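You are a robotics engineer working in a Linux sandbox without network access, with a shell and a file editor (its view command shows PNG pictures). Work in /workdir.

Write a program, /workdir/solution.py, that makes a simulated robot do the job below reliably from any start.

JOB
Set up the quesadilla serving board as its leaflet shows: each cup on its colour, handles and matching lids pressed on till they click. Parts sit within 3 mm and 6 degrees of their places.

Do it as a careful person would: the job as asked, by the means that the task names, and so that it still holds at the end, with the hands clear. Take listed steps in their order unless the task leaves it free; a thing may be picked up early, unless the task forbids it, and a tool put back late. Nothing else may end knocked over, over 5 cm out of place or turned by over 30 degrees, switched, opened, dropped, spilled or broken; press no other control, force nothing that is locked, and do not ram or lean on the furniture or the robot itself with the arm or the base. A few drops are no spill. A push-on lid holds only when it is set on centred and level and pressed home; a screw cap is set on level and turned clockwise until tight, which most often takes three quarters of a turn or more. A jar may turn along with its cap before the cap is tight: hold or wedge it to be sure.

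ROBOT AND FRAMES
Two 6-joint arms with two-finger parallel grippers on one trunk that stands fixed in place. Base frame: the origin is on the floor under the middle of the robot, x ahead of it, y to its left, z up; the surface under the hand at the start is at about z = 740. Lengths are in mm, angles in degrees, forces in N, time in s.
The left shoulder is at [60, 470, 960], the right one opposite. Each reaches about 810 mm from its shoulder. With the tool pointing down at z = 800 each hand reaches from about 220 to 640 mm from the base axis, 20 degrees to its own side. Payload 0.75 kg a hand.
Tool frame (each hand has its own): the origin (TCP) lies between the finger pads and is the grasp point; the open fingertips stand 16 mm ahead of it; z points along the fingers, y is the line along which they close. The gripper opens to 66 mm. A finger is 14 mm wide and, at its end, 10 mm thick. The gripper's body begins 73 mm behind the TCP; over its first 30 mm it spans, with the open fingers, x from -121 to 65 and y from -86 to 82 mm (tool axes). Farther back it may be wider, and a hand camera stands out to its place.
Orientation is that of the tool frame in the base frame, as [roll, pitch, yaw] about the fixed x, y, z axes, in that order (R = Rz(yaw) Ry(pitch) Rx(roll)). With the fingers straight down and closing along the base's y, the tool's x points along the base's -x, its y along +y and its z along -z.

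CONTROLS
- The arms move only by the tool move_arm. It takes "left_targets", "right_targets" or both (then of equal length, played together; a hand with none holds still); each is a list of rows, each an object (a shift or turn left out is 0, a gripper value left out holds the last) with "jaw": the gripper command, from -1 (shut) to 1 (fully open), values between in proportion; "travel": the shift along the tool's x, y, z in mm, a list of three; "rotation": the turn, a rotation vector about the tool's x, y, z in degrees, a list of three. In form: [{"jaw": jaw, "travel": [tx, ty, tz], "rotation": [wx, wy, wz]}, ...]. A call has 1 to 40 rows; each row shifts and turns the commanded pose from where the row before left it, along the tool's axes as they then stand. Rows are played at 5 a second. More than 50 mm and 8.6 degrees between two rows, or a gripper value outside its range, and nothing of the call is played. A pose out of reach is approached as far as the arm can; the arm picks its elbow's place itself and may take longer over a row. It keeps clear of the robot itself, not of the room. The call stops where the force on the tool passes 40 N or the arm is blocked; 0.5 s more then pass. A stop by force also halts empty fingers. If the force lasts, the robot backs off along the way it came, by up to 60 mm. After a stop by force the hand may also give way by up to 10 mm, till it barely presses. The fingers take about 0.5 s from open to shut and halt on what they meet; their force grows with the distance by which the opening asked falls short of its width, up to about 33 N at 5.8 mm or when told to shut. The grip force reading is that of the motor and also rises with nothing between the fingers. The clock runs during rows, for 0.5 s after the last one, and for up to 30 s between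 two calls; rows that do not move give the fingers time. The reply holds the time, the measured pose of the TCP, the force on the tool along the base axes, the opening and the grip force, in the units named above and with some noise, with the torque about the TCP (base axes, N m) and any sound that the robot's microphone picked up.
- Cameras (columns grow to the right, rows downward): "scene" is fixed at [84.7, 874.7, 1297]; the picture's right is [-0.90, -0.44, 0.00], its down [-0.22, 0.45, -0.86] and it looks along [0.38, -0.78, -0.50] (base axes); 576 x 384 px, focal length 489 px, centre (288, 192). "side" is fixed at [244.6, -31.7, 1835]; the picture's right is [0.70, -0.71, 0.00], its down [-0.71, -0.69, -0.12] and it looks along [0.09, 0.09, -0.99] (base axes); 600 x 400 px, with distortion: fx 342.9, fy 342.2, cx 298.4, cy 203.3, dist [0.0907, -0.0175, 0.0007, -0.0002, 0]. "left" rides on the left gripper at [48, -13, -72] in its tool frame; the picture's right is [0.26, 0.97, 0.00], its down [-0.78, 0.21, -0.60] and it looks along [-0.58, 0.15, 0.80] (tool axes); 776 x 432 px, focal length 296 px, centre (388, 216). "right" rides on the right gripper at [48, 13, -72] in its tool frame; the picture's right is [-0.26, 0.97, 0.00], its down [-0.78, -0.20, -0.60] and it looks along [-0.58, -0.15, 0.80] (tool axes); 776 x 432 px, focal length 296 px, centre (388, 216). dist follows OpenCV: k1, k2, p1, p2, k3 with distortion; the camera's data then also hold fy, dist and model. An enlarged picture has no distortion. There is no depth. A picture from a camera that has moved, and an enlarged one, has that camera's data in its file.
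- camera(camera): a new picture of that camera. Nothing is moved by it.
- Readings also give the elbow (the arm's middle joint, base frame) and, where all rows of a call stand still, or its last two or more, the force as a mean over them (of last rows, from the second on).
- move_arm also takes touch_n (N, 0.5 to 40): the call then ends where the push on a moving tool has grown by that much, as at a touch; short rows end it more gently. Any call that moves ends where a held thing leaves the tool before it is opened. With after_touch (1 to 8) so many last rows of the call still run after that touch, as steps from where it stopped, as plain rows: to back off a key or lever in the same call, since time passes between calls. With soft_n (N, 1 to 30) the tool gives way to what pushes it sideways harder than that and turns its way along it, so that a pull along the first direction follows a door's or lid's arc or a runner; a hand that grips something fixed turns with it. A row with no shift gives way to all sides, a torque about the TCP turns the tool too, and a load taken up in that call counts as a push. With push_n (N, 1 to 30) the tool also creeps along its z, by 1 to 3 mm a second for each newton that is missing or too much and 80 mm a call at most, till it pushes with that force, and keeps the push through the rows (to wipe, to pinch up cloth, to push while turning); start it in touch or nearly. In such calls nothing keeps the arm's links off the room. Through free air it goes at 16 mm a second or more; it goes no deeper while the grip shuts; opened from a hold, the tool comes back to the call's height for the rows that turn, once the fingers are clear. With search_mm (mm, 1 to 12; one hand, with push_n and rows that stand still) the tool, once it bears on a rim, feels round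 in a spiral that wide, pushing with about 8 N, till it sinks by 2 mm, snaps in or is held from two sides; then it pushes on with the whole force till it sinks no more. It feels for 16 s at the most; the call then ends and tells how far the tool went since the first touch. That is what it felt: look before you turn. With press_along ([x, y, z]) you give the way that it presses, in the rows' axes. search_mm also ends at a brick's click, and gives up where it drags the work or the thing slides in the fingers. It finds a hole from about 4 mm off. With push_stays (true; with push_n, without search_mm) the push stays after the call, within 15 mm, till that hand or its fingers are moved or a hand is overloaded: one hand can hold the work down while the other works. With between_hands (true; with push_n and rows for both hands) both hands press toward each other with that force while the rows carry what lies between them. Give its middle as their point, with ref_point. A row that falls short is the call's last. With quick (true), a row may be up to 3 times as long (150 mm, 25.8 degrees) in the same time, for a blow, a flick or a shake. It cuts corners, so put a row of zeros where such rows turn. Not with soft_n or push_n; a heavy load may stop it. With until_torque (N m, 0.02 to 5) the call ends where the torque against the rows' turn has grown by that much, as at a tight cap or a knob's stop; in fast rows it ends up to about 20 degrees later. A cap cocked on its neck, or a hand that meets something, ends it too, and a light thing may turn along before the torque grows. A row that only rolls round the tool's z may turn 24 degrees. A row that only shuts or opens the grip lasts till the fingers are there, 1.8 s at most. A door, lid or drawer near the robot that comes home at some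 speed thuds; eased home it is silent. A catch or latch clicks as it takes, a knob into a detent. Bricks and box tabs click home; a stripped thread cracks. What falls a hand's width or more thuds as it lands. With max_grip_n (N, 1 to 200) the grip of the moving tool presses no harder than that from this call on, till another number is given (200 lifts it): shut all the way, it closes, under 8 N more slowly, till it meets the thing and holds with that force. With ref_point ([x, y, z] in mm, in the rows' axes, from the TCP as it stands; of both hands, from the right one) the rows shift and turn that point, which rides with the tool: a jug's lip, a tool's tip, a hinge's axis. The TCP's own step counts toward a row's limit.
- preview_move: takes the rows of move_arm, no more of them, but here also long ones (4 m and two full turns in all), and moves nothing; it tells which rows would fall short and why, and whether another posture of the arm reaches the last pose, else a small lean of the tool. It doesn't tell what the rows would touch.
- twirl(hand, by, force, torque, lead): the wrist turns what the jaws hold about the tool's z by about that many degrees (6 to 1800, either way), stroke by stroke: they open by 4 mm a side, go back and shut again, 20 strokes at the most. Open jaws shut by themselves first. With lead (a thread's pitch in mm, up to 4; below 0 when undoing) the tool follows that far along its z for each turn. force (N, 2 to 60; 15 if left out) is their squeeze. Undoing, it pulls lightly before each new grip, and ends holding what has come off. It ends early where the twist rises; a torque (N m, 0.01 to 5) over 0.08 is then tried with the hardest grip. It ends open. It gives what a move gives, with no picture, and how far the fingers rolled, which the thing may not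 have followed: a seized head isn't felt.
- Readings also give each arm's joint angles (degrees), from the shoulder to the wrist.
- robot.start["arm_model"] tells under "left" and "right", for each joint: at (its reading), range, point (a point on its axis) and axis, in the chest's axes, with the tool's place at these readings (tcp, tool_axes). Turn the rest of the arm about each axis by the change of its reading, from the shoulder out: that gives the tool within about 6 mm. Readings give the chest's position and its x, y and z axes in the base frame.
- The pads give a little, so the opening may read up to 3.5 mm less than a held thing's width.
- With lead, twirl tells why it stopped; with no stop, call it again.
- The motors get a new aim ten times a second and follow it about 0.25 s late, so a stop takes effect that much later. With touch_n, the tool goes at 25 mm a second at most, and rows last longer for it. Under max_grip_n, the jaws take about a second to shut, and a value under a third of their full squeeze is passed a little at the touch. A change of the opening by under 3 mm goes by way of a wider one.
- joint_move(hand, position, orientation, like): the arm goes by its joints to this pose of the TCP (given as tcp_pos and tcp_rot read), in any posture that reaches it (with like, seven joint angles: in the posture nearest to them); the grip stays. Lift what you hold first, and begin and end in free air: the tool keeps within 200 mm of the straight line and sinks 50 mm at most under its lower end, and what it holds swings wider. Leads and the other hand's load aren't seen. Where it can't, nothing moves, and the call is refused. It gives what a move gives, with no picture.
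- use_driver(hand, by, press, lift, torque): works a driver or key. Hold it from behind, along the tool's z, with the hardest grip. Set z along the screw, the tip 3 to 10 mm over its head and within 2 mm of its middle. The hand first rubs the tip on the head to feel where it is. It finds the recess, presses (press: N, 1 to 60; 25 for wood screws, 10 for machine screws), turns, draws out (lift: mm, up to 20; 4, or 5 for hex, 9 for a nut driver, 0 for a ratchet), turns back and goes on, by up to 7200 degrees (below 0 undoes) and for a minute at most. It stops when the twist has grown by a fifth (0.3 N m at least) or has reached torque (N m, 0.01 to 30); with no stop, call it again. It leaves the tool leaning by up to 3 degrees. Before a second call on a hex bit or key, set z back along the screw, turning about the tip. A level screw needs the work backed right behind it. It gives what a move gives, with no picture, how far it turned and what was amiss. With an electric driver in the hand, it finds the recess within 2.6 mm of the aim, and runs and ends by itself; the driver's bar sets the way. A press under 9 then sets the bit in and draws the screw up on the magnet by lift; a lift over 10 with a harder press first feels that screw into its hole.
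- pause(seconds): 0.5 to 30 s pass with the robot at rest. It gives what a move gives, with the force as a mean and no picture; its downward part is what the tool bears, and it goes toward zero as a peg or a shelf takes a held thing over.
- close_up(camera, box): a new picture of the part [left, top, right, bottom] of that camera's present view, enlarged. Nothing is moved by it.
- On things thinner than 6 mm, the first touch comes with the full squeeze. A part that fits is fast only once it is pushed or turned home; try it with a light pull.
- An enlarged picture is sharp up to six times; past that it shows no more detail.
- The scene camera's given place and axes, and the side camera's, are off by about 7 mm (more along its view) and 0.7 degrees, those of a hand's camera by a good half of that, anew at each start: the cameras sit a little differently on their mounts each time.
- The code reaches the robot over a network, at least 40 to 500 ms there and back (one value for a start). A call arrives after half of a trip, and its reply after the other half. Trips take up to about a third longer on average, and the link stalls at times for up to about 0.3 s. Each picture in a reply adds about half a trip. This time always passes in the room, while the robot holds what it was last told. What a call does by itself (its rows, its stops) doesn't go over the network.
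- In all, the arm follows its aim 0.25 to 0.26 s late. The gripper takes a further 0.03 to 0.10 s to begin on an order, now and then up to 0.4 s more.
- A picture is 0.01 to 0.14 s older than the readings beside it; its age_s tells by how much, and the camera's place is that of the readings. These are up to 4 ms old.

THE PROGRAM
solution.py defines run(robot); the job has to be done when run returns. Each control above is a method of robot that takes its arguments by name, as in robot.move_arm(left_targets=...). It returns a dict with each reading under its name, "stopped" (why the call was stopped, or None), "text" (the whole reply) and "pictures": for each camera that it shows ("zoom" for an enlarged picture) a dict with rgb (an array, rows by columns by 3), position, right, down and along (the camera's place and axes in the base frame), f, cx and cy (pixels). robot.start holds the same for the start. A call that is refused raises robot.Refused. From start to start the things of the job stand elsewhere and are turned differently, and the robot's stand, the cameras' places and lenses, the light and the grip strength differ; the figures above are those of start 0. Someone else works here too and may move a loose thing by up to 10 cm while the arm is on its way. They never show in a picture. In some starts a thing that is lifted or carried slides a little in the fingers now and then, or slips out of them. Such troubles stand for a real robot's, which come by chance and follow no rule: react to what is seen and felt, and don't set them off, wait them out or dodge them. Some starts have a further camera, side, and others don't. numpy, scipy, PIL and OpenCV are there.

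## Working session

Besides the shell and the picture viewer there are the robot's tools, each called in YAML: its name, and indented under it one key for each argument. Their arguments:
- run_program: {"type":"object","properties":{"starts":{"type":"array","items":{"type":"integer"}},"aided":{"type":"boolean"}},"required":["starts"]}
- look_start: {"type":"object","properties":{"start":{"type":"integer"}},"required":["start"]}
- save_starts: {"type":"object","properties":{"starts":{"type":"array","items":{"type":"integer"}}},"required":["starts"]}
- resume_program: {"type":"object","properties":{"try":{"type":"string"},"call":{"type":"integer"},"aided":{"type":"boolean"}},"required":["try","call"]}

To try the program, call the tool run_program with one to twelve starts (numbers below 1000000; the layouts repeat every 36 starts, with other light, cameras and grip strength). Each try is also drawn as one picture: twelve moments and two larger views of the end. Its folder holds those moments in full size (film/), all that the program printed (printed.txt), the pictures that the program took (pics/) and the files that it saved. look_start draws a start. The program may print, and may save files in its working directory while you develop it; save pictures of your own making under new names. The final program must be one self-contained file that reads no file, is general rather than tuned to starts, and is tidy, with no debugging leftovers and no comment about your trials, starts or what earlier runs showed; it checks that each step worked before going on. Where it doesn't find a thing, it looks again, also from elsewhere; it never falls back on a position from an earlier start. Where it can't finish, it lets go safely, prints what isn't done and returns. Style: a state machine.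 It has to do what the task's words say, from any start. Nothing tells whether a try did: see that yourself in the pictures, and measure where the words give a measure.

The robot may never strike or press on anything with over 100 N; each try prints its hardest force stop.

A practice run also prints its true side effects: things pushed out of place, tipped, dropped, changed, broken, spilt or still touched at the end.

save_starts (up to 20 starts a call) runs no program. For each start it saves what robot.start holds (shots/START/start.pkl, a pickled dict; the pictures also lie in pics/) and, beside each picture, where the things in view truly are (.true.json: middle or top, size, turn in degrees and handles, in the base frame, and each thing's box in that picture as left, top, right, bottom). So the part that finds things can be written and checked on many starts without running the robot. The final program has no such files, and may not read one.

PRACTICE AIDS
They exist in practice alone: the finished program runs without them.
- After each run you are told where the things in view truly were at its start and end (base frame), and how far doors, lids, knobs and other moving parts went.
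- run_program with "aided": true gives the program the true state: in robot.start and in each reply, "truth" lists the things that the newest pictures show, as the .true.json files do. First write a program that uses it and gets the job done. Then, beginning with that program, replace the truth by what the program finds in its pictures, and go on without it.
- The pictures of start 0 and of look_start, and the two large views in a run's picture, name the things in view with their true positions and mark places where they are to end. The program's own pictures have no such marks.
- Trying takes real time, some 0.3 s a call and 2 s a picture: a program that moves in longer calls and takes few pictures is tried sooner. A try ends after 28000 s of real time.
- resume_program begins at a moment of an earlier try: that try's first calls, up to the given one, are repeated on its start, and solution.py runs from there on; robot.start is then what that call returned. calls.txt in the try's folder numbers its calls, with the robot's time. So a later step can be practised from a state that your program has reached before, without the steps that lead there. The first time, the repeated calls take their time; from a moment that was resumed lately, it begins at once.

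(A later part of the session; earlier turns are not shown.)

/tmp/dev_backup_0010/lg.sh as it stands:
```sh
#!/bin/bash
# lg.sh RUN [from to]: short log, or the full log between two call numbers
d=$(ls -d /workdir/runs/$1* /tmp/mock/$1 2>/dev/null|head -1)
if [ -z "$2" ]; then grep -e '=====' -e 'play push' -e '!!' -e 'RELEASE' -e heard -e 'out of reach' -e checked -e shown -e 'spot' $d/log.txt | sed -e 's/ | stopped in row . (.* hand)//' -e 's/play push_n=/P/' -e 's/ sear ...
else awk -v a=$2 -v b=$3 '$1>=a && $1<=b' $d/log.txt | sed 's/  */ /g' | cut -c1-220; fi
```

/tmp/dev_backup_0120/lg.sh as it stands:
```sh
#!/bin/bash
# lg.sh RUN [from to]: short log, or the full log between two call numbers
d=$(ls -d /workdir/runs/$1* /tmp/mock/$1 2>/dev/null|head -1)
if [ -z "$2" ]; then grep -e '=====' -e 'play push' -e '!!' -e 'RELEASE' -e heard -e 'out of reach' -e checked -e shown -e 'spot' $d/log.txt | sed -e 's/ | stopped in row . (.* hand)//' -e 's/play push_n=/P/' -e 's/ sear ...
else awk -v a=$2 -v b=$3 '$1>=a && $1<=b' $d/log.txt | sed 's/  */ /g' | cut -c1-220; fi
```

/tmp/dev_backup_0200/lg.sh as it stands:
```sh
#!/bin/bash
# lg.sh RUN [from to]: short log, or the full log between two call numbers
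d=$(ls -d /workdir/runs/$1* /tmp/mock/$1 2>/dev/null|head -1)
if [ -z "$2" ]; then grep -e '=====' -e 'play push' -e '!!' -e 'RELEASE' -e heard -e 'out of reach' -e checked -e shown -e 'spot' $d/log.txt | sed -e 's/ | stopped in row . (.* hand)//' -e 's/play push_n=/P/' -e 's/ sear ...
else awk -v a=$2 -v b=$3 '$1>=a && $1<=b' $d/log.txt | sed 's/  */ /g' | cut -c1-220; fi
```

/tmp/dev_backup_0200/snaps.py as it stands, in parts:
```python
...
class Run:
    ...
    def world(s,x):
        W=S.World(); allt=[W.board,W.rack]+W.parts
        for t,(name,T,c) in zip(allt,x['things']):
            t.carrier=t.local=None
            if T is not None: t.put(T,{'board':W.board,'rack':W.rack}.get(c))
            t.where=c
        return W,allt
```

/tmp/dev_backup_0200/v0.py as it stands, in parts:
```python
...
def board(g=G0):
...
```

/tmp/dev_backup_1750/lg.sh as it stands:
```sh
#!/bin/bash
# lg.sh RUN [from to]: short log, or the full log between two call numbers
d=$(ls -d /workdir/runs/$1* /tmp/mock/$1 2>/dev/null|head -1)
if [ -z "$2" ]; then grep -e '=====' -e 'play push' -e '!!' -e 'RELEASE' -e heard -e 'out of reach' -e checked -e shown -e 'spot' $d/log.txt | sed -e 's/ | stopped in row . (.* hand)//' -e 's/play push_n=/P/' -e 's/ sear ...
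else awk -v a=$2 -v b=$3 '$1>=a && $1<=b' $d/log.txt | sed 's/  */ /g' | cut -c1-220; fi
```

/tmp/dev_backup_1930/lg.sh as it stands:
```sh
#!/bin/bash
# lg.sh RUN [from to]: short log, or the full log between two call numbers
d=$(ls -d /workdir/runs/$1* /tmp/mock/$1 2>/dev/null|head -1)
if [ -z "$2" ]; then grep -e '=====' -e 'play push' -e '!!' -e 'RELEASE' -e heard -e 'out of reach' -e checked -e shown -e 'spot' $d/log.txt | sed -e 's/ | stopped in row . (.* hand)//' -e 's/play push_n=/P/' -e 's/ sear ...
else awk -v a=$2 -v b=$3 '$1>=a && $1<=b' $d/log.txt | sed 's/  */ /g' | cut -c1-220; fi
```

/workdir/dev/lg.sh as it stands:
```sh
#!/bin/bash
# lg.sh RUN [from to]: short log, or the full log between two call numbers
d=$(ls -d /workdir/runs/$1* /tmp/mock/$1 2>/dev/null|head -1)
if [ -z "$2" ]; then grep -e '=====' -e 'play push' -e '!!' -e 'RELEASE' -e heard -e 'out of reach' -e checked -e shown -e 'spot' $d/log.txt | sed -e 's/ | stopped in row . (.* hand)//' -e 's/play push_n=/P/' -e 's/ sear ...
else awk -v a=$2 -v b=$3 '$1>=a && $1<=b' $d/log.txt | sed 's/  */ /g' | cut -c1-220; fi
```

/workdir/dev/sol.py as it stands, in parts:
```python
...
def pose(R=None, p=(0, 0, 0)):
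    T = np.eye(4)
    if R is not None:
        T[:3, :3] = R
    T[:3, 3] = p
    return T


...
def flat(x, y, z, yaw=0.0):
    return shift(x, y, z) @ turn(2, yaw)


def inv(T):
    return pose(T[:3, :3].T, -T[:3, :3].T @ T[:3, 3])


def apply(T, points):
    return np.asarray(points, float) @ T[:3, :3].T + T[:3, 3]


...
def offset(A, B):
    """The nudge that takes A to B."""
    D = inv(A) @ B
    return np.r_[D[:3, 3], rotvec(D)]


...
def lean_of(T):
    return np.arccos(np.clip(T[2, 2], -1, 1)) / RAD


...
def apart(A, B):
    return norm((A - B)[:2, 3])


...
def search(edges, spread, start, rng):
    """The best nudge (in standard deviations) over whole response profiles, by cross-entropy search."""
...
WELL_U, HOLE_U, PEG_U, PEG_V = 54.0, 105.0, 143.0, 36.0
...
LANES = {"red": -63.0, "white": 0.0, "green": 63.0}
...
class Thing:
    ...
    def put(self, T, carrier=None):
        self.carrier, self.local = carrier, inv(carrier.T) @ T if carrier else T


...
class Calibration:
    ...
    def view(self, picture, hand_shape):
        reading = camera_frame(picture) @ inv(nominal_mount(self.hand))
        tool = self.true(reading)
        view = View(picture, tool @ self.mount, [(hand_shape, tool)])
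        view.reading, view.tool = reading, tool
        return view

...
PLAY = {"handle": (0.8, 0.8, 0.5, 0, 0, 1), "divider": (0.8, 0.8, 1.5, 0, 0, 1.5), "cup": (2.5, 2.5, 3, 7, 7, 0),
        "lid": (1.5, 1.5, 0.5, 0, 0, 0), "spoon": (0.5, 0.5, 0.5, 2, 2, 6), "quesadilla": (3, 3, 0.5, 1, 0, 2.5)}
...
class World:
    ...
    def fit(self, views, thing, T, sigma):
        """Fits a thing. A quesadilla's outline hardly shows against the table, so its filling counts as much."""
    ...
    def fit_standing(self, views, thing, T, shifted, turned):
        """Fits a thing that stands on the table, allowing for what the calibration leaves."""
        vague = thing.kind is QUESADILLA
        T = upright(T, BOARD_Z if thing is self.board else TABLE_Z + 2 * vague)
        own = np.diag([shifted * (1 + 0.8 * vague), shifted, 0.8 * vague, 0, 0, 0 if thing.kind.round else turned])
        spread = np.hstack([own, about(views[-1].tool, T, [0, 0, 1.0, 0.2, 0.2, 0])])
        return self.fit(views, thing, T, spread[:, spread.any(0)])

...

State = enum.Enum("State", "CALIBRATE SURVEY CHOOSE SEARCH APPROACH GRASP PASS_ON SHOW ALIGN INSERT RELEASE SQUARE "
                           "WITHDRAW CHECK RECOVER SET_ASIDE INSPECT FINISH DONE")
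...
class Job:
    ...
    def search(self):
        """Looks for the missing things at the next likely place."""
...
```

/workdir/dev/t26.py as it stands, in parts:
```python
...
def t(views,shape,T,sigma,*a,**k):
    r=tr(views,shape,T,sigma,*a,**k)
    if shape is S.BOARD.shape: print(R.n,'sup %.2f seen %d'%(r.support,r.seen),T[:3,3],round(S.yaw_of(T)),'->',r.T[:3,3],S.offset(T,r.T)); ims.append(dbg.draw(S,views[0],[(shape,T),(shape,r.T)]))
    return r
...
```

```bash
cd /workdir/dev; for d in /workdir/runs/03[1236]_*; do r=$(basename $d); bash lg.sh $r | awk -v r=$r '/=====/{sp=($3=="spoon"); hd=$0; buf=""; bad=0} sp{buf=buf"\n   "$0; if(/!!/||/NOT OK/)bad=1; if((/RELEASE/||/checked/)&&bad&&/checked/){print r buf; buf="";bad=0}}' | sed -e 's/ op [0-9.]* F \[[^]]*\]//' -e 's/from \[[^]]*\]//' ; done | cut -c1-110 | head -230
```

```text
031_start28
   485 ===== spoon  to [105.0 0.0] left cost 1.4 lean 16 open 31
   503 P3 [394.9 -32.2 803.9] 
   507 -- RELEASE height 0.3 off [-0.0 -1.5]
   523 checked spoon [ 0.0 0.5 0.1 5.3 0.4 -0.2] NOT OK 
031_start29
   538 ===== spoon  to [105.0 0.0] right cost 3.6 lean 32 open 31
   562 P3 [ 380.8 -189.5 817.6] 
   563 P7s3.0 [ 376.3 -186.7 801.0] went [-5.0, 2.4, -16.4]: sank
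   564 !! INSERT: the spoon seems to have moved in the fingers
   576 shown spoon [ 3.1 -0.4 2.3 -0.2 -3.3 0.0]
   586 P3 [ 377.8 -189.1 805.7] 
   587 -- RELEASE height 2.2 off [1.0 0.4]
   602 checked spoon [-0.0 -0.0 -0.0 -0.1 -0.5 -0.9] ok 
031_start31
   486 ===== spoon  to [105.0 0.0] left cost 2.6 lean 32 open 31
   504 P3 [398.6 -73.6 819.5] 
   505 P7s3.0 [399.2 -73.6 799.7] went [-0.6, 0.9, -4.0]
   507 !! INSERT: the spoon seems to have moved in the fingers
   519 shown spoon [-0.7 0.1 4.8 -0.1 1.7 -0.0]
   530 P3 [397.6 -73.5 814.4] 
   531 P7s3.5 [398.3 -74.8 796.3] went [0.1, -1.2, -3.5]
   534 -- RELEASE height 1.7 off [ 1.3 -3.0]
   548 checked spoon [-0.1 0.0 0.1 -0.3 0.1 -1.0] ok 
031_start32
   420 ===== spoon  to [105.0 -63.0] RELAY left cost 1.6 lean 24 open 31
   439 !! ALIGN: the spoon seems to have moved in the fingers
   451 shown spoon [-1.5 0.1 1.4 0.1 1.3 0.0]
   461 P3 [335.3 -88.5 805.2] 
   463 -- RELEASE height -0.0 off [-0.7 -0.9]
   472 checked spoon [ 0.0 -0.1 -0.0 0.0 -0.2 2.3] - 
031_start32
   472 ===== spoon  to [105.0 63.0] right cost 0.1 lean 8 open 31
   494 P3 [461.4 -84.0 806.6] 
   495 P7s3.5 [458.9 -79.0 797.9] went [-2.7, 4.6, -4.7]
   497 !! INSERT: the spoon seems to have moved in the fingers
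   509 shown spoon [ 5.5 -0.0 4.9 0.1 -5.2 -0.0]
   520 P3 [459.6 -83.9 798.0] 
   524 -- RELEASE height -0.0 off [1.0 0.9]
   540 checked spoon [ 0.1 0.3 0.0 -0.2 -0.4 0.9] ok 
031_start32
   540 ===== spoon  to [105.0 0.0] left cost 2.9 lean 32 open 31
   555 !! ALIGN: the spoon seems to have moved in the fingers
   565 shown spoon [ 1.2 0.4 0.4 0.3 -0.3 0.0]
   577 P3 [397.4 -86.1 804.2] 
   582 -- RELEASE height -0.1 off [ 0.3 -1.9]
   597 checked spoon [-0.1 0.2 0.1 -0.2 -0.1 -1.2] ok 
031_start33
   653 ===== spoon  to [105.0 -63.0] left cost 3.0 lean 32 open 31
   672 P3 [ 326.6 -127.2 820.9] 
   673 P7s3.0 [ 329.1 -130.3 804.0] went [2.2, -2.2, -16.7]: sank
   674 !! INSERT: the spoon seems to have moved in the fingers
   686 shown spoon [-2.6 -0.3 2.2 -0.0 2.9 0.0]
   696 P3 [ 327.1 -127.4 805.7] 
   697 -- RELEASE height 1.3 off [-0.2 -1.3]
   713 checked spoon [ 0.0 -0.0 0.0 -0.1 -0.1 -1.0] ok 
031_start34
   461 ===== spoon  to [105.0 63.0] left cost 5.3 lean 40 open 31
   478 !! ALIGN: the spoon seems to have moved in the fingers
   490 shown spoon [-0.9 0.3 0.4 0.6 1.6 0.0]
   500 P3 [448.5 -85.8 805.0] 
   502 -- RELEASE height 0.1 off [-0.2 -1.2]
   516 checked spoon [-0.1 0.2 0.1 0.1 0.0 1.3] ok 
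031_start34
   516 ===== spoon  to [105.0 0.0] left cost 2.7 lean 32 open 31
   534 P3 [388.0 -91.6 808.4] 
   535 P7s3.0 [388.3 -92.6 801.0] went [0.0, -0.8, -2.7]
   537 !! INSERT: the spoon seems to have moved in the fingers
   549 shown spoon [-3.8 0.2 2.5 0.3 5.2 0.0]
   560 P3 [386.1 -90.6 804.9] 
   562 -- RELEASE height 2.6 off [-0.0 -0.6]
   579 checked spoon [ 0.1 -0.1 0.1 0.1 0.6 -2.0] ok 
031_start34
   579 ===== spoon  to [105.0 -63.0] left cost 1.7 lean 24 open 31
   591 !! ALIGN: the spoon seems to have moved in the fingers
   601 shown spoon [ 1.3 0.5 0.5 0.1 -0.3 0.0]
   611 P3 [323.7 -96.1 819.4] 
   612 P7s3.5 [324.1 -97.0 800.9] went [0.5, 0.3, -3.7]
   615 -- RELEASE height -3.0 off [ 0.7 -2.2]
   630 checked spoon [ 0.1 -0.1 0.1 -0.1 0.7 -0.8] ok 
031_start61
   537 ===== spoon  to [105.0 0.0] left cost 2.7 lean 32 open 31
   559 P3 [460.7 -35.0 803.6] 
   561 !! INSERT: the spoon does not go down into its place
   573 shown spoon [-1.2 -0.1 -0.5 -0.2 2.3 -0.0]
   586 P3 [459.8 -33.6 818.2] 
   587 P7s3.5 [460.3 -35.2 800.2] went [-0.5, -0.9, -3.4]
   590 !! INSERT: the spoon does not go down into its place
   602 shown spoon [-2.8 0.2 2.7 -0.1 4.7 0.0]
   612 P3 [459.9 -35.2 800.4] 
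   615 -- RELEASE height 0.4 off [ 0.8 -1.9]
   629 checked spoon [-0.1 0.3 0.2 -0.3 0.4 0.8] ok 
032_start144
   466 ===== spoon  to [105.0 0.0] left cost 0.9 lean 8 open 31
   484 P3 [410.7 5.5 803.7] 
   488 -- RELEASE height -0.6 off [-0.1 -1.6]
   504 checked spoon [-0.1 0.3 0.1 5.2 -0.5 1.5] NOT OK 
032_start146
   587 ===== spoon  to [105.0 0.0] right cost 3.1 lean 32 open 31
   610 P3 [ 382.0 -199.8 808.9] 
   613 -- RELEASE height 0.7 off [0.8 0.2]
   627 checked spoon [ 0.0 -0.1 0.2 0.5 -0.5 -6.7] NOT OK 
032_start146
   627 ===== spoon  to [105.0 0.0] right cost 0.0 lean 0 open 31
   646 P3 [ 382.9 -194.9 818.8] 
   647 P7s4.0 [ 385.4 -196.8 812.8] went [2.3, -2.0, -6.0]
   649 !! INSERT: the spoon does not go down into its place
   661 shown spoon [-1.9 0.2 4.5 0.6 3.6 0.0]
   672 P3 [ 380.7 -199.5 801.3] 
   673 P7s4.5 [ 381.8 -196.2 794.1] went [0.5, 2.9, -3.4]
   681 -- RELEASE height 1.4 off [-0.9 2.1]
   696 checked spoon [ 0.0 0.3 0.1 0.3 -0.6 -0.8] ok 
032_start147
   572 ===== spoon  to [105.0 -63.0] right cost 2.9 lean 32 open 31
   595 P3 [ 332.6 -185.2 804.0] 
   597 -- RELEASE height 1.4 off [1.2 1.4]
   611 checked spoon [-0.1 -0.3 0.2 -4.6 -1.0 -6.5] NOT OK 
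032_start153
   542 ===== spoon  to [105.0 0.0] left cost 2.6 lean 32 open 31
   557 !! ALIGN: the spoon seems to have moved in the fingers
   567 shown spoon [ 1.2 0.1 0.3 -0.4 -0.5 -0.0]
   577 P3 [425.9 -55.4 803.5] 
   578 -- RELEASE height 0.9 off [ 0.6 -1.2]
   592 checked spoon [-0.1 -0.1 0.2 -0.4 0.4 -2.2] ok 
032_start155
   418 ===== spoon  to [105.0 63.0] left cost 5.2 lean 40 open 31
   445 P3 [444.3 -79.3 819.4] 
   446 P7s3.0 [446.3 -82.5 800.8] went [1.9, -1.6, -2.6]
   448 !! INSERT: the spoon seems to have moved in the fingers
   460 shown spoon [-3.9 -0.1 2.8 0.4 5.3 0.0]
   470 P3 [444.5 -81.8 801.1] 
   474 -- RELEASE height -1.0 off [ 0.2 -2.1]
   489 checked spoon [ 0.0 0.1 0.1 -0.1 0.3 -0.2] ok 
032_start156
   443 ===== spoon  to [105.0 63.0] right cost 3.1 lean 32 open 31
   466 P3 [ 453.0 -197.6 809.0] 
   467 P7s3.0 [ 453.0 -194.2 798.2] went [-0.5, 3.5, -1.2]
   473 -- RELEASE height -2.4 off [0.4 1.7]
   488 checked spoon [-0.2 0.5 0.2 0.4 -4.6 1.4] NOT OK 
032_start156
   621 ===== spoon  to [105.0 -63.0] right cost 3.5 lean 32 open 31
   644 P3 [ 330.3 -195.7 818.6] 
   645 P7s3.0 [ 328.7 -193.4 815.7] went [-1.5, 2.4, -2.9]
   647 !! INSERT: the spoon does not go down into its place
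   659 shown spoon [ 7.9 -0.5 3.1 0.0 -10.9 0.0]
   669 P3 [ 325.6 -195.8 804.9] 
   671 -- RELEASE height 2.1 off [-0.2 -0.9]
   688 checked spoon [-0.0 0.1 -0.0 0.0 -0.7 -0.0] ok 
033_start154
   393 ===== spoon  to [105.0 63.0] right cost 2.1 lean 32 open 31
   414 P3 [ 462.6 -170.5 803.1] 
   420 -- RELEASE height -0.7 off [1.8 1.1]
   436 checked spoon [ 0.0 0.2 0.2 0.5 0.2 -6.2] NOT OK 
036_start133
   623 ===== spoon  to [105.0 0.0] left cost 2.7 lean 32 open 31
   645 P3 [459.2 -37.7 818.8] 
   646 P7s3.0 [458.7 -39.5 803.0] went [-0.5, -0.7, -15.6]: sank
   647 !! INSERT: the spoon does not go down into its place
   659 shown spoon [-6.8 -0.3 0.6 -0.2 8.0 -0.0]
   671 P3 [458.3 -34.6 803.2] 
   675 -- RELEASE height -0.1 off [ 1.2 -1.4]
   691 checked spoon [-0.0 0.1 0.1 -0.5 0.7 -0.3] ok 
036_start159
   421 ===== spoon  to [105.0 63.0] left cost 6.2 lean 40 open 31
   444 P3 [468.4 -74.4 819.0] 
   445 P7s3.0 [469.5 -77.0 799.8] went [0.7, -0.7, -3.7]
   447 !! INSERT: the spoon seems to have moved in the fingers
   459 shown spoon [-3.1 0.5 3.9 0.8 4.3 0.0]
   469 P3 [468.2 -75.6 801.2] 
   470 -- RELEASE height 0.7 off [ 0.9 -0.8]
   486 checked spoon [-0.0 0.1 -0.0 0.1 0.3 0.0] ok 
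036_start159
   486 ===== spoon  to [105.0 0.0] left cost 2.8 lean 32 open 31
   504 P3 [405.2 -75.8 815.0] 
   505 P7s3.0 [406.5 -77.1 799.3] went [0.7, -0.4, -3.6]
   507 !! INSERT: the spoon seems to have moved in the fingers
   519 shown spoon [-3.5 -0.3 4.6 -0.9 3.6 0.1]
   530 P3 [405.8 -76.3 805.1] 
   531 P7s3.5 [405.7 -77.4 796.0] went [-0.5, -0.4, -3.6]
   536 -- RELEASE height -3.8 off [ 0.1 -0.0]
   552 checked spoon [-0.0 -0.1 0.0 0.2 0.1 -1.4] ok 
036_start160
   539 ===== spoon  to [105.0 -63.0] RELAY left cost 1.8 lean 24 open 31
   556 !! ALIGN: the spoon seems to have moved in the fingers
   566 shown spoon [-0.3 0.4 0.7 0.5 -0.6 -0.1]
   577 P3 [ 328.1 -100.0 802.0] 
   580 -- RELEASE height 0.6 off [ 0.4 -1.9]
   589 checked spoon [ 0.1 -0.1 -0.1 0.0 0.1 -0.5] - 
036_start160
   589 ===== spoon  to [105.0 63.0] right cost 0.1 lean 0 open 31
   611 P3 [455.6 -91.3 801.4] 
   613 -- RELEASE height -0.1 off [0.8 1.7]
   628 checked spoon [-0.0 0.2 0.1 5.2 -1.2 -2.0] NOT OK 
036_start160
   662 ===== spoon  to [105.0 0.0] left cost 3.1 lean 32 open 31
   685 P3 [392.2 -96.0 818.4] 
   686 P7s3.0 [390.3 -91.6 816.3] went [-1.7, 4.1, -2.3]
   688 !! INSERT: the spoon does not go down into its place
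   700 shown spoon [-1.5 0.1 2.7 -0.1 1.8 -0.0]
   712 P3 [392.2 -98.2 800.4] 
   716 -- RELEASE height -0.2 off [ 1.2 -1.7]
   734 checked spoon [ 0.0 0.1 0.1 -0.4 0.5 0.7] ok 
036_start161
   408 ===== spoon  to [105.0 63.0] left cost 3.5 lean 32 open 31
   433 P3 [438.3 -67.1 810.1] 
   434 P7s3.0 [439.8 -69.4 800.3] went [1.0, -1.9, -3.7]
   436 !! INSERT: the spoon seems to have moved in the fingers
   448 shown spoon [-3.3 0.2 4.3 0.3 5.2 0.0]
   459 P3 [437.1 -66.4 807.1] 
   460 P7s3.5 [438.8 -67.6 797.1] went [0.6, -0.8, -3.4]
   463 -- RELEASE height 1.7 off [ 0.8 -1.9]
   479 checked spoon [ 0.0 -0.1 0.2 0.3 -0.0 3.6] ok 
036_start162
   448 ===== spoon  to [105.0 63.0] right cost 6.9 lean 40 open 31
   469 P3 [ 451.5 -133.5 818.1] 
   470 P7s3.0 [ 451.9 -130.7 815.4] went [0.5, 2.9, -2.7]
   472 !! INSERT: the spoon does not go down into its place
   484 shown spoon [0.2 0.1 2.4 0.4 0.4 0.0]
   494 P3 [ 448.5 -132.4 799.7] 
   495 -- RELEASE height -1.1 off [0.8 0.1]
   510 checked spoon [ 0.0 0.3 0.1 0.1 0.1 -1.9] ok 
036_start163
   713 ===== spoon  to [105.0 0.0] right cost 3.8 lean 40 open 31
   736 P3 [ 437.0 -232.6 819.5] 
   737 P7s3.0 [ 436.1 -229.4 802.3] went [-0.9, 2.9, -17.1]: sank
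   738 !! INSERT: the spoon does not go down into its place
   750 shown spoon [ 6.9 -0.4 1.4 0.2 -6.2 -0.0]
   761 P3 [ 440.1 -229.2 818.7] 
   762 P7s3.5 [ 440.1 -229.5 814.6] went [-0.1, -0.1, -4.3]
   764 !! INSERT: the spoon does not go down into its place
```

```bash
cd /workdir/dev; bash lg.sh 036_start163 880 938 | grep -v "^[89][0-9][0-9] --" | cut -c1-170
```

```text
880 fit 377 board sup 0.67 seen 274 share 0.43 d [ 0.3 -0.3 0.3 -0.0 0.0 -0.0] at [ 436.5 -129.2 764.3]
880 fit 378 green lid sup 0.97 seen 85 share 0.89 d [-0.1 -0.2 0.1 0.0 0.0 0.0] at [ 500.2 -182.0 784.1]
880 fit 379 green lid sup 0.97 seen 96 share 1.00 d [-0.2 -0.2 0.2 0.0 0.0 0.0] at [ 500.2 -182.0 784.2]
880 checked green lid [ -0.8 0.4 0.4 -0.0 -0.0 120.0] ok 
880 ===== spoon from [ 437.1 -234.0 748.4] to [105.0 0.0] right cost 0.0 lean 0 open 31
881 move r 1 [ 506.0 -178.6 881.1] err [-0.9 0.6 1.9] 0.2 Fz -2.6 op 65.9 
883 move r 12 [ 435.2 -221.9 872.7] err [ 2.7 0.5 -2.7] 0.0 Fz -0.2 op 65.9 
884 fit 380 board sup 0.63 seen 518 share 0.86 d [-0.1 -0.3 -0.7 0.0 -0.0 0.2] at [ 436.2 -129.1 763.3]
884 fit 381 spoon sup 0.54 seen 57 share 0.82 d [-4.3 6.1 0.0 -0.0 -0.0 -3.5] at [ 443.2 -229.6 747.3]
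885 move r 3 [ 442.1 -220.1 833.7] err [ 3.2 0.2 -0.9] 0.4 Fz 2.6 op 65.9 
886 fit 382 board sup 0.63 seen 463 share 0.78 d [-0.3 -0.1 -0.5 0.0 0.0 0.1] at [ 436.0 -128.8 763.5]
886 fit 383 spoon sup 0.51 seen 60 share 0.81 d [-0.6 0.1 -0.0 -0.0 0.0 -2.5] at [ 443.3 -228.6 747.3]
887 play max_grip_n=200 [ 443.9 -220.3 820.8] op 31.2 grip 0.1 F [2.2 0.5 2.5] 
887 move r 3 [ 442.2 -220.0 821.8] err [ 1.7 -0.3 -1.0] 0.4 Fz 2.5 op 31.2 
888 move r 4 [ 442.5 -220.7 806.8] err [ 0.5 0.1 -1.0] 0.5 Fz 1.3 op 31.2 
889 move r 2 [ 442.7 -220.7 801.8] err [0.1 0.5 0.0] 0.6 Fz 2.7 op 31.2 
890 play max_grip_n=22 [ 442.2 -219.2 801.3] op 3.0 grip 24.1 F [-6.7 -2.8 2.1] 
891 move r 3 [ 442.2 -219.2 809.3] err [-2.8 -0.5 -1.2] 0.7 Fz -3.7 op 2.5 
892 move r 5 [ 442.2 -219.2 846.3] err [ 0.8 -0.1 -0.8] 0.3 Fz -3.7 op 2.5 
893 move r 7 [ 437.1 -229.0 894.8] err [1.4 1.1 1.1] 0.4 Fz 2.3 op 2.5 
894 fit 384 spoon sup 0.70 seen 42 share 0.53 d [ 5.0 0.6 -1.1 0.4 -2.2 6.2] at [ 438.9 -235.9 838.8]
894 fit 385 spoon sup 0.85 seen 45 share 0.65 d [ 5.5 0.4 -0.5 0.5 1.9 -9.4] at [ 438.8 -236.5 839.3]
894 !! ALIGN: the spoon seems to have moved in the fingers
896 move r 1 [ 438.3 -228.0 902.6] err [-0.6 0.1 1.5] 0.2 Fz -2.2 op 2.5 
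898 move r 19 [424.8 -90.0 937.6] err [ 1.6 -0.1 -2.8] 0.2 Fz -1.1 op 2.5 
900 move l 1 [ 340.5 500.8 1033.0] err [0.5 0.5 1.9] 0.4 Fz -2.8 op 66.1 
902 move l 25 [435.7 105.8 950.5] err [-0.9 0.6 1.1] 0.5 Fz 1.2 op 66.1 
904 move l 25 [ 340.0 500.0 1030.0] err [-0.0 0.1 0.8] 0.5 Fz -2.9 op 66.1 
904 fingers sup 0.88 seen 119 [-0.1 0.1 1.0 0.0 0.4 0.1]
904 fit 386 spoon sup 0.79 seen 114 share 0.63 d [ 6.0 0.1 1.9 0.7 2.8 -3.2] at [416.9 -92.4 880.9]
904 fit 387 spoon sup 0.71 seen 115 share 0.64 d [ 16.9 -0.0 5.3 0.5 -12.1 -2.9] at [417.0 -92.3 880.9]
904 fit 388 spoon sup 0.82 seen 113 share 0.63 d [-5.4 0.2 1.5 0.5 17.7 -4.9] at [416.8 -92.5 881.1]
904 fit 389 spoon sup 0.45 seen 96 share 0.48 d [-0.3 -0.0 1.0 0.1 -3.0 2.5] at [445.6 -92.2 885.4]
904 fit 390 spoon sup 0.40 seen 80 share 0.38 d [-10.9 -0.4 -3.5 -0.3 13.4 2.9] at [408.0 -91.9 877.4]
904 shown spoon [6.1 0.2 2.0 1.2 2.7 0.1]
905 move r 1 [426.6 -89.2 934.7] err [0.4 1.0 2.2] 0.5 Fz -2.3 op 2.5 
907 move r 19 [ 438.0 -220.4 892.2] err [ 2.8 0.1 -1.6] 0.3 Fz 1.0 op 2.5 
908 fit 391 spoon sup 0.84 seen 46 share 0.67 d [-0.1 0.3 -0.4 0.9 0.3 -9.7] at [ 439.6 -232.1 836.5]
908 fit 392 spoon sup 0.85 seen 45 share 0.66 d [ -0.5 0.4 -2.2 0.7 0.1 -11.4] at [ 439.7 -231.7 834.8]
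908 fit 393 board sup 0.82 seen 190 share 0.33 d [ 0.2 0.1 -0.3 0.0 0.0 -0.0] at [ 436.1 -129.0 763.7]
909 move r 8 [ 437.6 -220.5 827.0] err [ 1.9 -0.5 -0.8] 0.3 Fz 1.6 op 2.5 
910 fit 394 spoon sup 0.76 seen 48 share 0.68 d [ 1.2 -0.3 -0.3 0.6 -0.9 -9.7] at [ 438.2 -234.1 772.2]
910 fit 395 spoon sup 0.80 seen 44 share 0.66 d [-0.4 0.3 -1.7 0.7 -0.7 -6.8] at [ 438.8 -232.5 770.8]
910 fit 396 board sup 0.82 seen 138 share 0.25 d [-0.3 -0.3 -0.3 0.1 0.0 0.0] at [ 435.8 -128.7 763.7]
911 move r 2 [ 437.5 -220.0 822.6] err [-0.4 -0.3 -2.0] 0.5 Fz 1.2 op 2.5 
912 move r 1 [ 437.5 -220.0 819.6] err [-0.2 0.4 0.2] 0.2 Fz 2.3 op 2.5 
913 move r 5 [ 437.5 -220.0 813.1] err [0.3 1.1 4.0] 0.3 Fz 11.6 op 2.5 
914 play push_n=3 [ 437.1 -219.3 817.2] op 2.5 grip 23.9 F [1.5 0.9 5.1] 
915 play push_n=7 search_mm=5.0 [ 440.4 -224.5 811.4] op 0.0 grip 18.8 F [-2.8 -2.6 -0.1] the right went: [3.2, -5.3, -5.8] | stopped in row 3 (right hand): the held thin
915 !! INSERT: the spoon has left the fingers
918 move r 3 [ 440.0 -224.6 819.7] err [-1.5 -0.3 1.7] 0.1 Fz -3.2 op 8.1 
919 move r 5 [ 440.0 -224.6 851.7] err [-0.7 -0.3 1.7] 0.1 Fz -3.8 op 8.1 
920 move r 1 [ 439.3 -225.0 864.0] err [ 0.1 -0.1 1.7] 0.0 Fz -3.8 op 8.1 
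922 move r 23 [ 376.6 -185.4 954.9] err [ 0.6 1.1 -1.6] 0.2 Fz -2.4 op 65.5 
924 move r 15 [ 471.1 -244.6 967.9] err [-0.3 -0.6 -1.1] 0.2 Fz -2.3 op 65.5 
926 move r 10 [ 373.7 -293.3 931.8] err [1.5 0.6 0.2] 0.4 Fz -0.3 op 65.5 
928 move r 14 [ 481.5 -308.8 954.9] err [ 1.1 -1.0 -0.9] 0.4 Fz -2.5 op 65.5 
929 fit 397 spoon sup 0.27 seen 288 share 0.83 d [ 0.1 -0.0 0.3 -1.1 0.3 1.5] at [ 443.0 -228.6 747.8]
929 fit 398 spoon sup 0.31 seen 283 share 0.84 d [ 0.0 0.2 -0.6 0.7 3.7 8.2] at [ 437.2 -233.7 747.1]
929 fit 399 spoon sup 0.30 seen 167 share 0.45 d [ 0.2 -0.1 0.0 -4.0 -0.2 5.5] at [ 373.8 -234.5 747.6]
929 fit 400 spoon sup 0.31 seen 283 share 0.84 d [ 0.0 0.2 -0.6 0.7 3.7 8.2] at [ 437.2 -233.7 747.1]
929 spot_fallen spoon 0.48[ 407.5 -245.0 792.1] lean 60 TRUE []
929 ===== spoon from [ 427.0 -213.9 771.1] to [105.0 -63.0] right cost 6.7 lean 45 open 27
930 move r 27 [ 386.3 -233.9 850.2] err [1.7 1.6 1.8] 0.4 Fz 2.0 op 65.5 
931 fit 401 spoon sup 0.92 seen 104 share 0.93 d [ 0.4 2.4 -7.2 -1.3 0.3 -1.0] at [ 430.6 -210.1 765.7]
932 move r 4 [ 407.2 -229.1 811.4] err [-0.5 0.2 -0.6] 0.4 Fz 1.5 op 65.5 
933 fit 402 spoon sup 0.92 seen 202 share 0.90 d [ 0.0 0.3 -0.1 -0.2 0.0 -0.1] at [ 430.8 -210.2 765.4]
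934 play max_grip_n=200 [ 407.4 -226.9 798.0] op 26.5 grip 0.0 F [-2.6 -2.8 2.5] 
934 move r 4 [ 407.5 -227.3 797.5] err [-0.1 0.4 0.5] 0.4 Fz 2.5 op 26.5 
935 move r 4 [ 414.7 -227.3 785.6] err [-2.6 0.4 4.8] 0.7 Fz 23.9 op 26.6 
936 move r 4 [ 416.8 -227.8 781.9] err [-2.6 2.3 9.0] 1.5 Fz 9.0 op 26.6 stops so far: 1, the hardest at 42 N | stopped in row 4 (right hand): the force on the tool passe
936 !! GRASP: the right arm did not get there: stopped in row 4 (right hand): the force on the tool passed its limit at 42 N (the readings are from after the stop); the c
```

```bash
cd /workdir/dev; python - <<'E'
import glob,re,collections,numpy as np
D=collections.defaultdict(list)
for f in glob.glob('/workdir/runs/03[0-9]_*/log.txt')+glob.glob('/workdir/runs/029*/log.txt'):
    kind=None; st=None
    for l in open(f):
        m=re.search(r'===== (?:\w+ )?(handle|divider|cup|lid|spoon|quesadilla) from',l)
        if m: kind=m.group(1)
        m=re.search(r'-- (\w+)',l)
        if m: st=m.group(1)
        m=re.search(r'play max_grip_n=(\d+).* op ([\d.]+) grip ([\d.]+)',l)
        if m and float(m.group(3))>5: D[kind,st].append((float(m.group(2)),f.split('/')[3],l.split()[0]))
for k,v in D.items():
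    v.sort(); a=np.array([x[0] for x in v]); print(k,len(a),np.percentile(a,[2,10,50,90,98]),v[:4],v[-3:])
E
```

```text
('handle', 'GRASP') 96 [12.5  12.7  12.9  13.1  13.57] [(12.5, '029_start25', '67'), (12.5, '031_start31', '88'), (12.5, '036_start159', '60'), (12.6, '031_start32', '110')] [(13.5, '036_start133', '121'), (14.2, '031_start61', '118'), (14.6, '031_start61', '63')]
('divider', 'GRASP') 215 [4.5 4.6 4.8 5.1 5.3] [(4.4, '031_start34', '144'), (4.5, '031_start29', '262'), (4.5, '031_start32', '138'), (4.5, '031_start61', '168')] [(5.3, '036_start163', '246'), (5.3, '036_start163', '276'), (5.3, '036_start163', '304')]
('cup', 'GRASP') 130 [49.9   50.2   50.95  51.4   51.542] [(49.2, '036_start160', '391'), (49.9, '029_start26', '328'), (49.9, '031_start28', '254'), (49.9, '031_start33', '475')] [(51.6, '033_start145', '321'), (51.6, '036_start161', '260'), (51.8, '036_start159', '330')]
('lid', 'GRASP') 123 [15.744 15.9   16.2   16.5   16.7  ] [(15.7, '031_start30', '417'), (15.7, '031_start34', '362'), (15.7, '036_start133', '481'), (15.8, '029_start20', '400')] [(16.7, '036_start161', '364'), (16.7, '036_start161', '391'), (16.8, '032_start155', '403')]
('spoon', 'GRASP') 159 [6.3 6.4 6.6 6.8 6.9] [(3.0, '036_start163', '890'), (6.2, '031_start32', '551'), (6.3, '029_start25', '475'), (6.3, '031_start28', '451')] [(6.9, '036_start133', '634'), (7.0, '031_start61', '548'), (7.0, '033_start154', '403')]
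('spoon', 'SQUARE') 132 [3.862 4.    4.2   4.5   6.738] [(3.8, '031_start34', '507'), (3.8, '032_start152', '502'), (3.8, '033_start150', '553'), (3.9, '029_start24', '505')] [(6.8, '029_start21', '626'), (6.9, '029_start22', '456'), (6.9, '029_start25', '622')]
('quesadilla', 'GRASP') 196 [13.1 13.2 13.4 13.6 13.8] [(13.0, '031_start31', '602'), (13.0, '032_start156', '699'), (13.1, '029_start20', '632'), (13.1, '029_start27', '735')] [(13.8, '032_start153', '677'), (13.9, '033_start157', '606'), (14.0, '032_start146', '931')]
('cup', 'PASS_ON') 1 [51.8 51.8 51.8 51.8 51.8] [(51.8, '036_start160', '407')] [(51.8, '036_start160', '407')]
```

```bash
cd /workdir/dev; cat > t32.py <<'E'
import snaps, sol as S, numpy as np, glob
from sol import *
np.set_printoptions(suppress=True,precision=1,linewidth=200)
for path in ['/workdir/runs/036_start163','/workdir/runs/036_start160','/workdir/runs/032_start147','/workdir/runs/032_start156']:
    R=snaps.Run(path); print(path)
    for x in R.snaps:
        if x['state']=='APPROACH' and x['things'][x['part']][0]=='spoon' and x['things'][x['part']][2]!='table':
            W,allt=R.world(x); p=allt[x['part']]; v=R.view(x)
            c=p.carrier; c.put(W.fit_standing([v],c,c.T,3,2).T)
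            T=p.T
            if p.carrier is W.board: T=min((W.board.T@flat(HOLE_U,vv,-16) for vv in LANES.values()),key=lambda P:apart(P,p.T))@pose((inv(W.board.T)@p.T)[:3,:3])
            f=W.fit([v],p,T,np.array(PLAY['spoon']))
            print(x['n'],p.where,'sup %.2f seen %d'%(f.support,f.seen),offset(T,f.T),'lean %.1f'%lean_of(f.T),'grip shift',(apply(inv(T)@f.T,(0,0,46))-(0,0,46)))
E
python t32.py
```

```text
/workdir/runs/036_start163
676 rack sup 0.88 seen 83 [-0.   0.1 -0.   0.1 -0.   0.2] lean 0.2 grip shift [-0.   0.1 -0. ]
678 rack sup 0.87 seen 87 [-0.   0.2  0.   0.  -0.5  1. ] lean 0.6 grip shift [-0.4  0.1  0. ]
715 rack sup 0.85 seen 87 [-0.1 -0.   0.1  0.  -1.  -0.8] lean 0.9 grip shift [-0.8 -0.1  0.1]
717 rack sup 0.86 seen 91 [-0.  -0.   0.1 -0.1 -0.5  0.8] lean 0.5 grip shift [-0.5  0.   0.1]
884 board sup 0.89 seen 60 [ -0.1   0.2   0.1  -4.2  -2.1 -12.4] lean 7.2 grip shift [-1.4  3.7 -0.1]
886 board sup 0.89 seen 62 [-0.1  0.2  0.1 -4.1 -2.3 -9.3] lean 7.2 grip shift [-1.7  3.6 -0. ]
948 rack sup 0.86 seen 56 [-0.1  0.2 -0.   0.1 -0.1  0.5] lean 0.1 grip shift [-0.1  0.2 -0. ]
950 rack sup 0.86 seen 62 [-0.1  0.2  0.  -0.  -0.   0.1] lean 0.0 grip shift [-0.1  0.2  0. ]
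978 rack sup 0.85 seen 83 [ 0.   0.5  0.  -0.1 -0.6 -0. ] lean 0.6 grip shift [-0.4  0.6  0. ]
980 rack sup 0.88 seen 87 [ 0.   0.5  0.  -0.3 -0.8  0.3] lean 0.9 grip shift [-0.7  0.7  0. ]
/workdir/runs/036_start160
546 rack sup 0.71 seen 79 [ 0.   0.1 -0.   0.  -0.1  6. ] lean 0.2 grip shift [-0.1  0.1 -0. ]
548 rack sup 0.78 seen 87 [-0.   0.2  0.1  0.1  1.  -1.9] lean 1.0 grip shift [0.8 0.1 0.1]
594 board sup 0.92 seen 58 [-0.1 -0.2  0.  -0.2 -0.4  3.6] lean 0.3 grip shift [-0.4 -0.   0. ]
596 board sup 0.92 seen 63 [-0.  -0.1  0.  -0.2 -0.4  0.7] lean 0.2 grip shift [-0.3 -0.   0. ]
630 board sup 0.91 seen 55 [ 0.1  0.3  0.  -0.2 -0.1  3. ] lean 5.0 grip shift [0.  0.5 0. ]
632 board sup 0.89 seen 64 [ 0.1  0.4  0.  -0.1  0.   1.2] lean 5.1 grip shift [0.1 0.5 0. ]
667 rack sup 0.71 seen 85 [0.1 0.  0.1 0.  1.5 1.7] lean 1.4 grip shift [1.3 0.  0. ]
669 rack sup 0.65 seen 93 [ -0.1   0.4   0.3   0.3   2.1 -15.9] lean 2.1 grip shift [ 1.5 -0.1  0.2]
736 rack sup 0.83 seen 82 [ 0.1 -0.1 -0.  -0.3  0.4 -0.8] lean 0.5 grip shift [ 0.4  0.1 -0. ]
738 rack sup 0.89 seen 86 [ 0.   0.   0.  -0.1  0.3 -0.4] lean 0.3 grip shift [0.3 0.1 0. ]
/workdir/runs/032_start147
436 rack sup 0.87 seen 78 [ 0.   0.2 -0.   0.1  0.4 -4.2] lean 0.4 grip shift [ 0.3  0.1 -0. ]
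438 rack sup 0.75 seen 88 [ 0.   0.1 -0.1 -0.1  0.4 -4.7] lean 0.4 grip shift [ 0.4  0.2 -0.1]
479 rack sup 0.79 seen 50 [-0.1  0.2  0.   0.1 -0.5  3.7] lean 0.5 grip shift [-0.5  0.2  0. ]
481 rack sup 0.88 seen 61 [-0.1  0.2 -0.   0.1 -0.3  1.2] lean 0.3 grip shift [-0.3  0.1 -0. ]
512 rack sup 0.85 seen 78 [ 0.   0.7  0.  -0.1  0.1 -3. ] lean 0.1 grip shift [0.1 0.8 0. ]
514 rack sup 0.59 seen 90 [ 0.3  0.8  0.2  0.6 -1.3 12.4] lean 1.4 grip shift [-0.7  0.3  0.1]
549 rack sup 0.80 seen 50 [-0.1  0.3  0.   0.2 -0.1  2.1] lean 0.2 grip shift [-0.2  0.2  0. ]
551 rack sup 0.87 seen 62 [ 0.   0.2 -0.   0.   0.1  0.3] lean 0.2 grip shift [ 0.1  0.1 -0. ]
579 rack sup 0.82 seen 85 [ 0.   0.4 -0.  -0.2  0.1  0.1] lean 0.2 grip shift [ 0.1  0.5 -0. ]
581 rack sup 0.76 seen 89 [ 0.   0.4 -0.  -0.2 -0.2  0.2] lean 0.4 grip shift [-0.1  0.6 -0. ]
613 board sup 0.92 seen 51 [-0.1 -0.4  0.  -0.2 -0.1 -0.3] lean 5.0 grip shift [-0.2 -0.2  0. ]
615 board sup 0.92 seen 61 [-0.1 -0.5  0.  -0.4 -0.1  0.8] lean 5.2 grip shift [-0.2 -0.2  0. ]
/workdir/runs/032_start156
447 rack sup 0.88 seen 89 [ 0.   0.1  0.  -0.2 -0.   0.9] lean 0.3 grip shift [0.  0.2 0. ]
449 rack sup 0.69 seen 90 [ 0.1  0.4  0.2  0.1 -1.2  8.8] lean 1.2 grip shift [-0.9  0.2  0.2]
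490 board sup 0.88 seen 58 [ 0.1  0.5  0.   0.1 -0.7  0.5] lean 5.2 grip shift [-0.5  0.5  0. ]
492 board sup 0.92 seen 67 [ 0.1  0.5  0.1  0.1 -0.7  0.7] lean 5.3 grip shift [-0.5  0.5  0.1]
529 rack sup 0.83 seen 58 [-0.1  0.3 -0.  -0.3 -0.5  2. ] lean 0.7 grip shift [-0.5  0.6 -0. ]
531 rack sup 0.82 seen 64 [-0.1  0.5 -0.  -0.4 -0.5 -0.5] lean 0.8 grip shift [-0.5  0.8 -0. ]
559 rack sup 0.78 seen 80 [-0.  -0.2  0.1 -0.1 -0.3 -0.4] lean 0.3 grip shift [-0.2 -0.1  0.1]
561 rack sup 0.74 seen 92 [ 0.1  0.3  0.3  0.4 -2.2 14. ] lean 2.2 grip shift [-1.7 -0.2  0.3]
600 rack sup 0.85 seen 58 [-0.1  0.4 -0.  -0.2  0.1  1.1] lean 0.3 grip shift [ 0.   0.5 -0. ]
602 rack sup 0.84 seen 64 [-0.   0.3 -0.  -0.3 -0.1  0.3] lean 0.5 grip shift [-0.1  0.5 -0. ]
628 rack sup 0.88 seen 88 [ 0.1  0.7 -0.  -0.6  0.4  0.1] lean 0.7 grip shift [ 0.4  1.2 -0. ]
630 rack sup 0.85 seen 91 [ 0.2  0.8  0.1 -0.8 -0.1  1.6] lean 0.9 grip shift [0.1 1.4 0.1]
```

```bash
cd /workdir/dev; (bash lg.sh 031_start28 503 519; echo; bash lg.sh 032_start144 484 500; echo; bash lg.sh 032_start147 595 607;echo; bash lg.sh 036_start160 611 624) | grep -v "fit " | cut -c1-120
```

```text
503 play push_n=3 [394.9 -32.2 803.9] op 6.4 grip 22.9 F [ 1.0 1.4 10.2] 
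504 move l 1 [395.4 -31.1 803.9] err [-0.3 -1.8 -0.3] 0.6 Fz 8.6 op 6.4 
505 move l 2 [395.4 -31.1 803.6] err [-0.4 -1.6 -0.0] 0.6 Fz 5.5 op 6.4 
506 move l 2 [395.4 -31.1 803.6] err [-0.4 -1.5 0.0] 0.6 Fz 6.7 op 6.4 
507 move l 2 [395.4 -31.1 803.6] err [-0.3 -0.8 0.3] 0.6 Fz 3.3 op 6.4 
507 -- RELEASE height 0.3 off [-0.0 -1.5]
508 -- SQUARE
509 move l 3 [395.8 -34.7 811.8] err [2.2 0.2 4.7] 0.9 Fz -1.0 op 30.7 
510 move l 4 [395.8 -34.7 834.3] err [-3.1 1.5 -0.9] 0.3 Fz -2.7 op 30.7 
511 move l 4 [395.2 -31.9 826.2] err [-2.3 1.8 -0.2] 0.7 Fz 0.8 op 30.7 
512 move l 2 [395.2 -31.9 826.0] err [-1.6 2.8 -3.0] 0.3 Fz 0.6 op 30.7 
513 move l 2 [395.2 -31.9 823.0] err [ 0.4 0.3 -1.0] 0.5 Fz -0.1 op 30.7 
514 play max_grip_n=10 [395.5 -34.2 821.6] op 4.2 grip 11.4 F [ 5.9 -7.0 6.3] 
515 -- WITHDRAW
516 move l 3 [395.2 -34.7 829.8] err [1.6 0.4 3.9] 0.6 Fz -3.1 op 31.0 
517 move l 4 [395.2 -34.7 853.8] err [1.3 1.2 2.6] 0.5 Fz -3.6 op 31.0 
518 move l 3 [395.8 -20.5 889.8] err [-1.4 -0.9 4.8] 0.8 Fz -0.1 op 66.1 
518 -- CHECK

484 play push_n=3 [410.7 5.5 803.7] op 6.6 grip 22.0 F [ 0.7 -0.1 11.2] 
485 move l 1 [409.8 7.2 803.7] err [ 0.6 -2.4 -0.4] 0.6 Fz 10.7 op 6.6 
486 move l 2 [409.8 7.2 803.4] err [ 0.4 -2.1 -0.0] 0.8 Fz 11.2 op 6.6 
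487 move l 2 [409.8 7.2 803.3] err [-0.2 -1.9 0.2] 0.9 Fz 4.0 op 6.6 
488 move l 2 [409.8 7.2 803.3] err [-0.8 -0.7 -0.1] 0.9 Fz 5.7 op 6.6 
488 -- RELEASE height -0.6 off [-0.1 -1.6]
489 -- SQUARE
490 move l 3 [408.7 6.4 811.4] err [0.6 0.1 6.2] 1.2 Fz -2.7 op 30.7 
491 move l 4 [408.7 6.4 833.9] err [-1.6 3.1 3.1] 0.7 Fz -3.6 op 30.7 
492 move l 5 [409.7 7.0 825.5] err [-1.5 3.9 -1.0] 0.5 Fz 1.1 op 30.7 
493 move l 2 [409.7 7.0 824.5] err [-0.7 1.6 -1.5] 0.5 Fz 0.4 op 30.7 
494 move l 2 [409.7 7.0 823.0] err [-0.3 0.6 0.2] 0.5 Fz 0.5 op 30.7 
495 play max_grip_n=10 [409.8 5.3 822.6] op 4.1 grip 10.6 F [-0.3 1.9 0.6] 
496 -- WITHDRAW
497 move l 3 [410.2 4.6 830.8] err [-0.4 -0.6 5.4] 0.6 Fz -3.5 op 31.0 
498 move l 4 [410.2 4.6 854.8] err [-0.2 0.0 5.0] 0.6 Fz -3.4 op 31.0 
499 move l 3 [409.9 12.2 892.2] err [1.7 1.3 5.9] 1.0 Fz -2.7 op 65.8 
499 -- CHECK

595 play push_n=3 [ 332.6 -185.2 804.0] op 6.7 grip 23.2 F [-2.8 -2.0 3.9] 
596 move r 1 [ 332.2 -186.6 804.0] err [ 0.9 1.8 -0.1] 0.3 Fz 2.1 op 6.7 
597 move r 1 [ 332.2 -186.6 803.9] err [ 0.7 1.0 -0.6] 0.5 Fz 1.2 op 6.7 
597 -- RELEASE height 1.4 off [1.2 1.4]
598 -- SQUARE
599 move r 3 [ 334.3 -184.6 811.7] err [ 2.4 -1.7 1.2] 0.5 Fz -3.7 op 30.7 
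600 move r 4 [ 334.3 -184.6 834.2] err [0.3 0.9 3.4] 0.7 Fz -4.1 op 30.7 
601 move r 5 [ 332.3 -186.9 826.4] err [2.8 1.5 5.5] 1.4 Fz 2.1 op 30.7 
602 play max_grip_n=10 [ 337.8 -183.1 834.0] op 4.2 grip 11.4 F [-1.2 -1.2 0.4] 
603 -- WITHDRAW
604 move r 3 [ 339.0 -182.7 842.3] err [ 0.4 -0.7 1.0] 0.8 Fz -3.1 op 31.5 
605 move r 4 [ 339.0 -182.7 866.3] err [-0.7 -2.2 0.5] 1.1 Fz -4.6 op 31.5 
606 move r 3 [ 337.4 -209.7 896.3] err [-1.3 0.1 0.5] 0.7 Fz -2.9 op 66.1 
606 -- CHECK

611 play push_n=3 [455.6 -91.3 801.4] op 6.6 grip 25.4 F [-0.2 -1.6 10.8] 
612 move r 1 [455.1 -92.1 801.4] err [ 0.7 1.3 -0.4] 0.4 Fz 13.0 op 6.6 
613 move r 1 [455.1 -92.1 801.0] err [0.5 1.2 0.1] 0.4 Fz 9.5 op 6.6 
613 -- RELEASE height -0.1 off [0.8 1.7]
614 -- SQUARE
615 move r 3 [456.7 -89.5 809.1] err [0.3 0.0 2.3] 0.7 Fz -4.1 op 30.6 
616 move r 4 [456.7 -89.5 831.6] err [-1.5 -1.4 1.2] 0.4 Fz -2.7 op 30.6 
617 move r 4 [455.3 -92.0 825.1] err [-1.5 -1.3 -0.9] 0.4 Fz 1.4 op 30.6 
618 move r 1 [455.3 -92.0 824.2] err [-0.4 -0.7 -0.3] 0.4 Fz 0.3 op 30.6 
619 play max_grip_n=10 [455.2 -90.9 821.7] op 4.2 grip 11.7 F [4.2 3.0 2.8] 
620 -- WITHDRAW
621 move r 3 [456.5 -89.5 829.4] err [1.6 0.1 2.7] 0.8 Fz -2.3 op 31.3 
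622 move r 4 [456.5 -89.5 853.4] err [-1.2 -0.7 0.2] 0.4 Fz -3.4 op 31.3 
623 move r 3 [455.5 -90.4 891.4] err [-0.7 -1.6 4.1] 0.7 Fz -3.7 op 65.9 
623 -- CHECK
```

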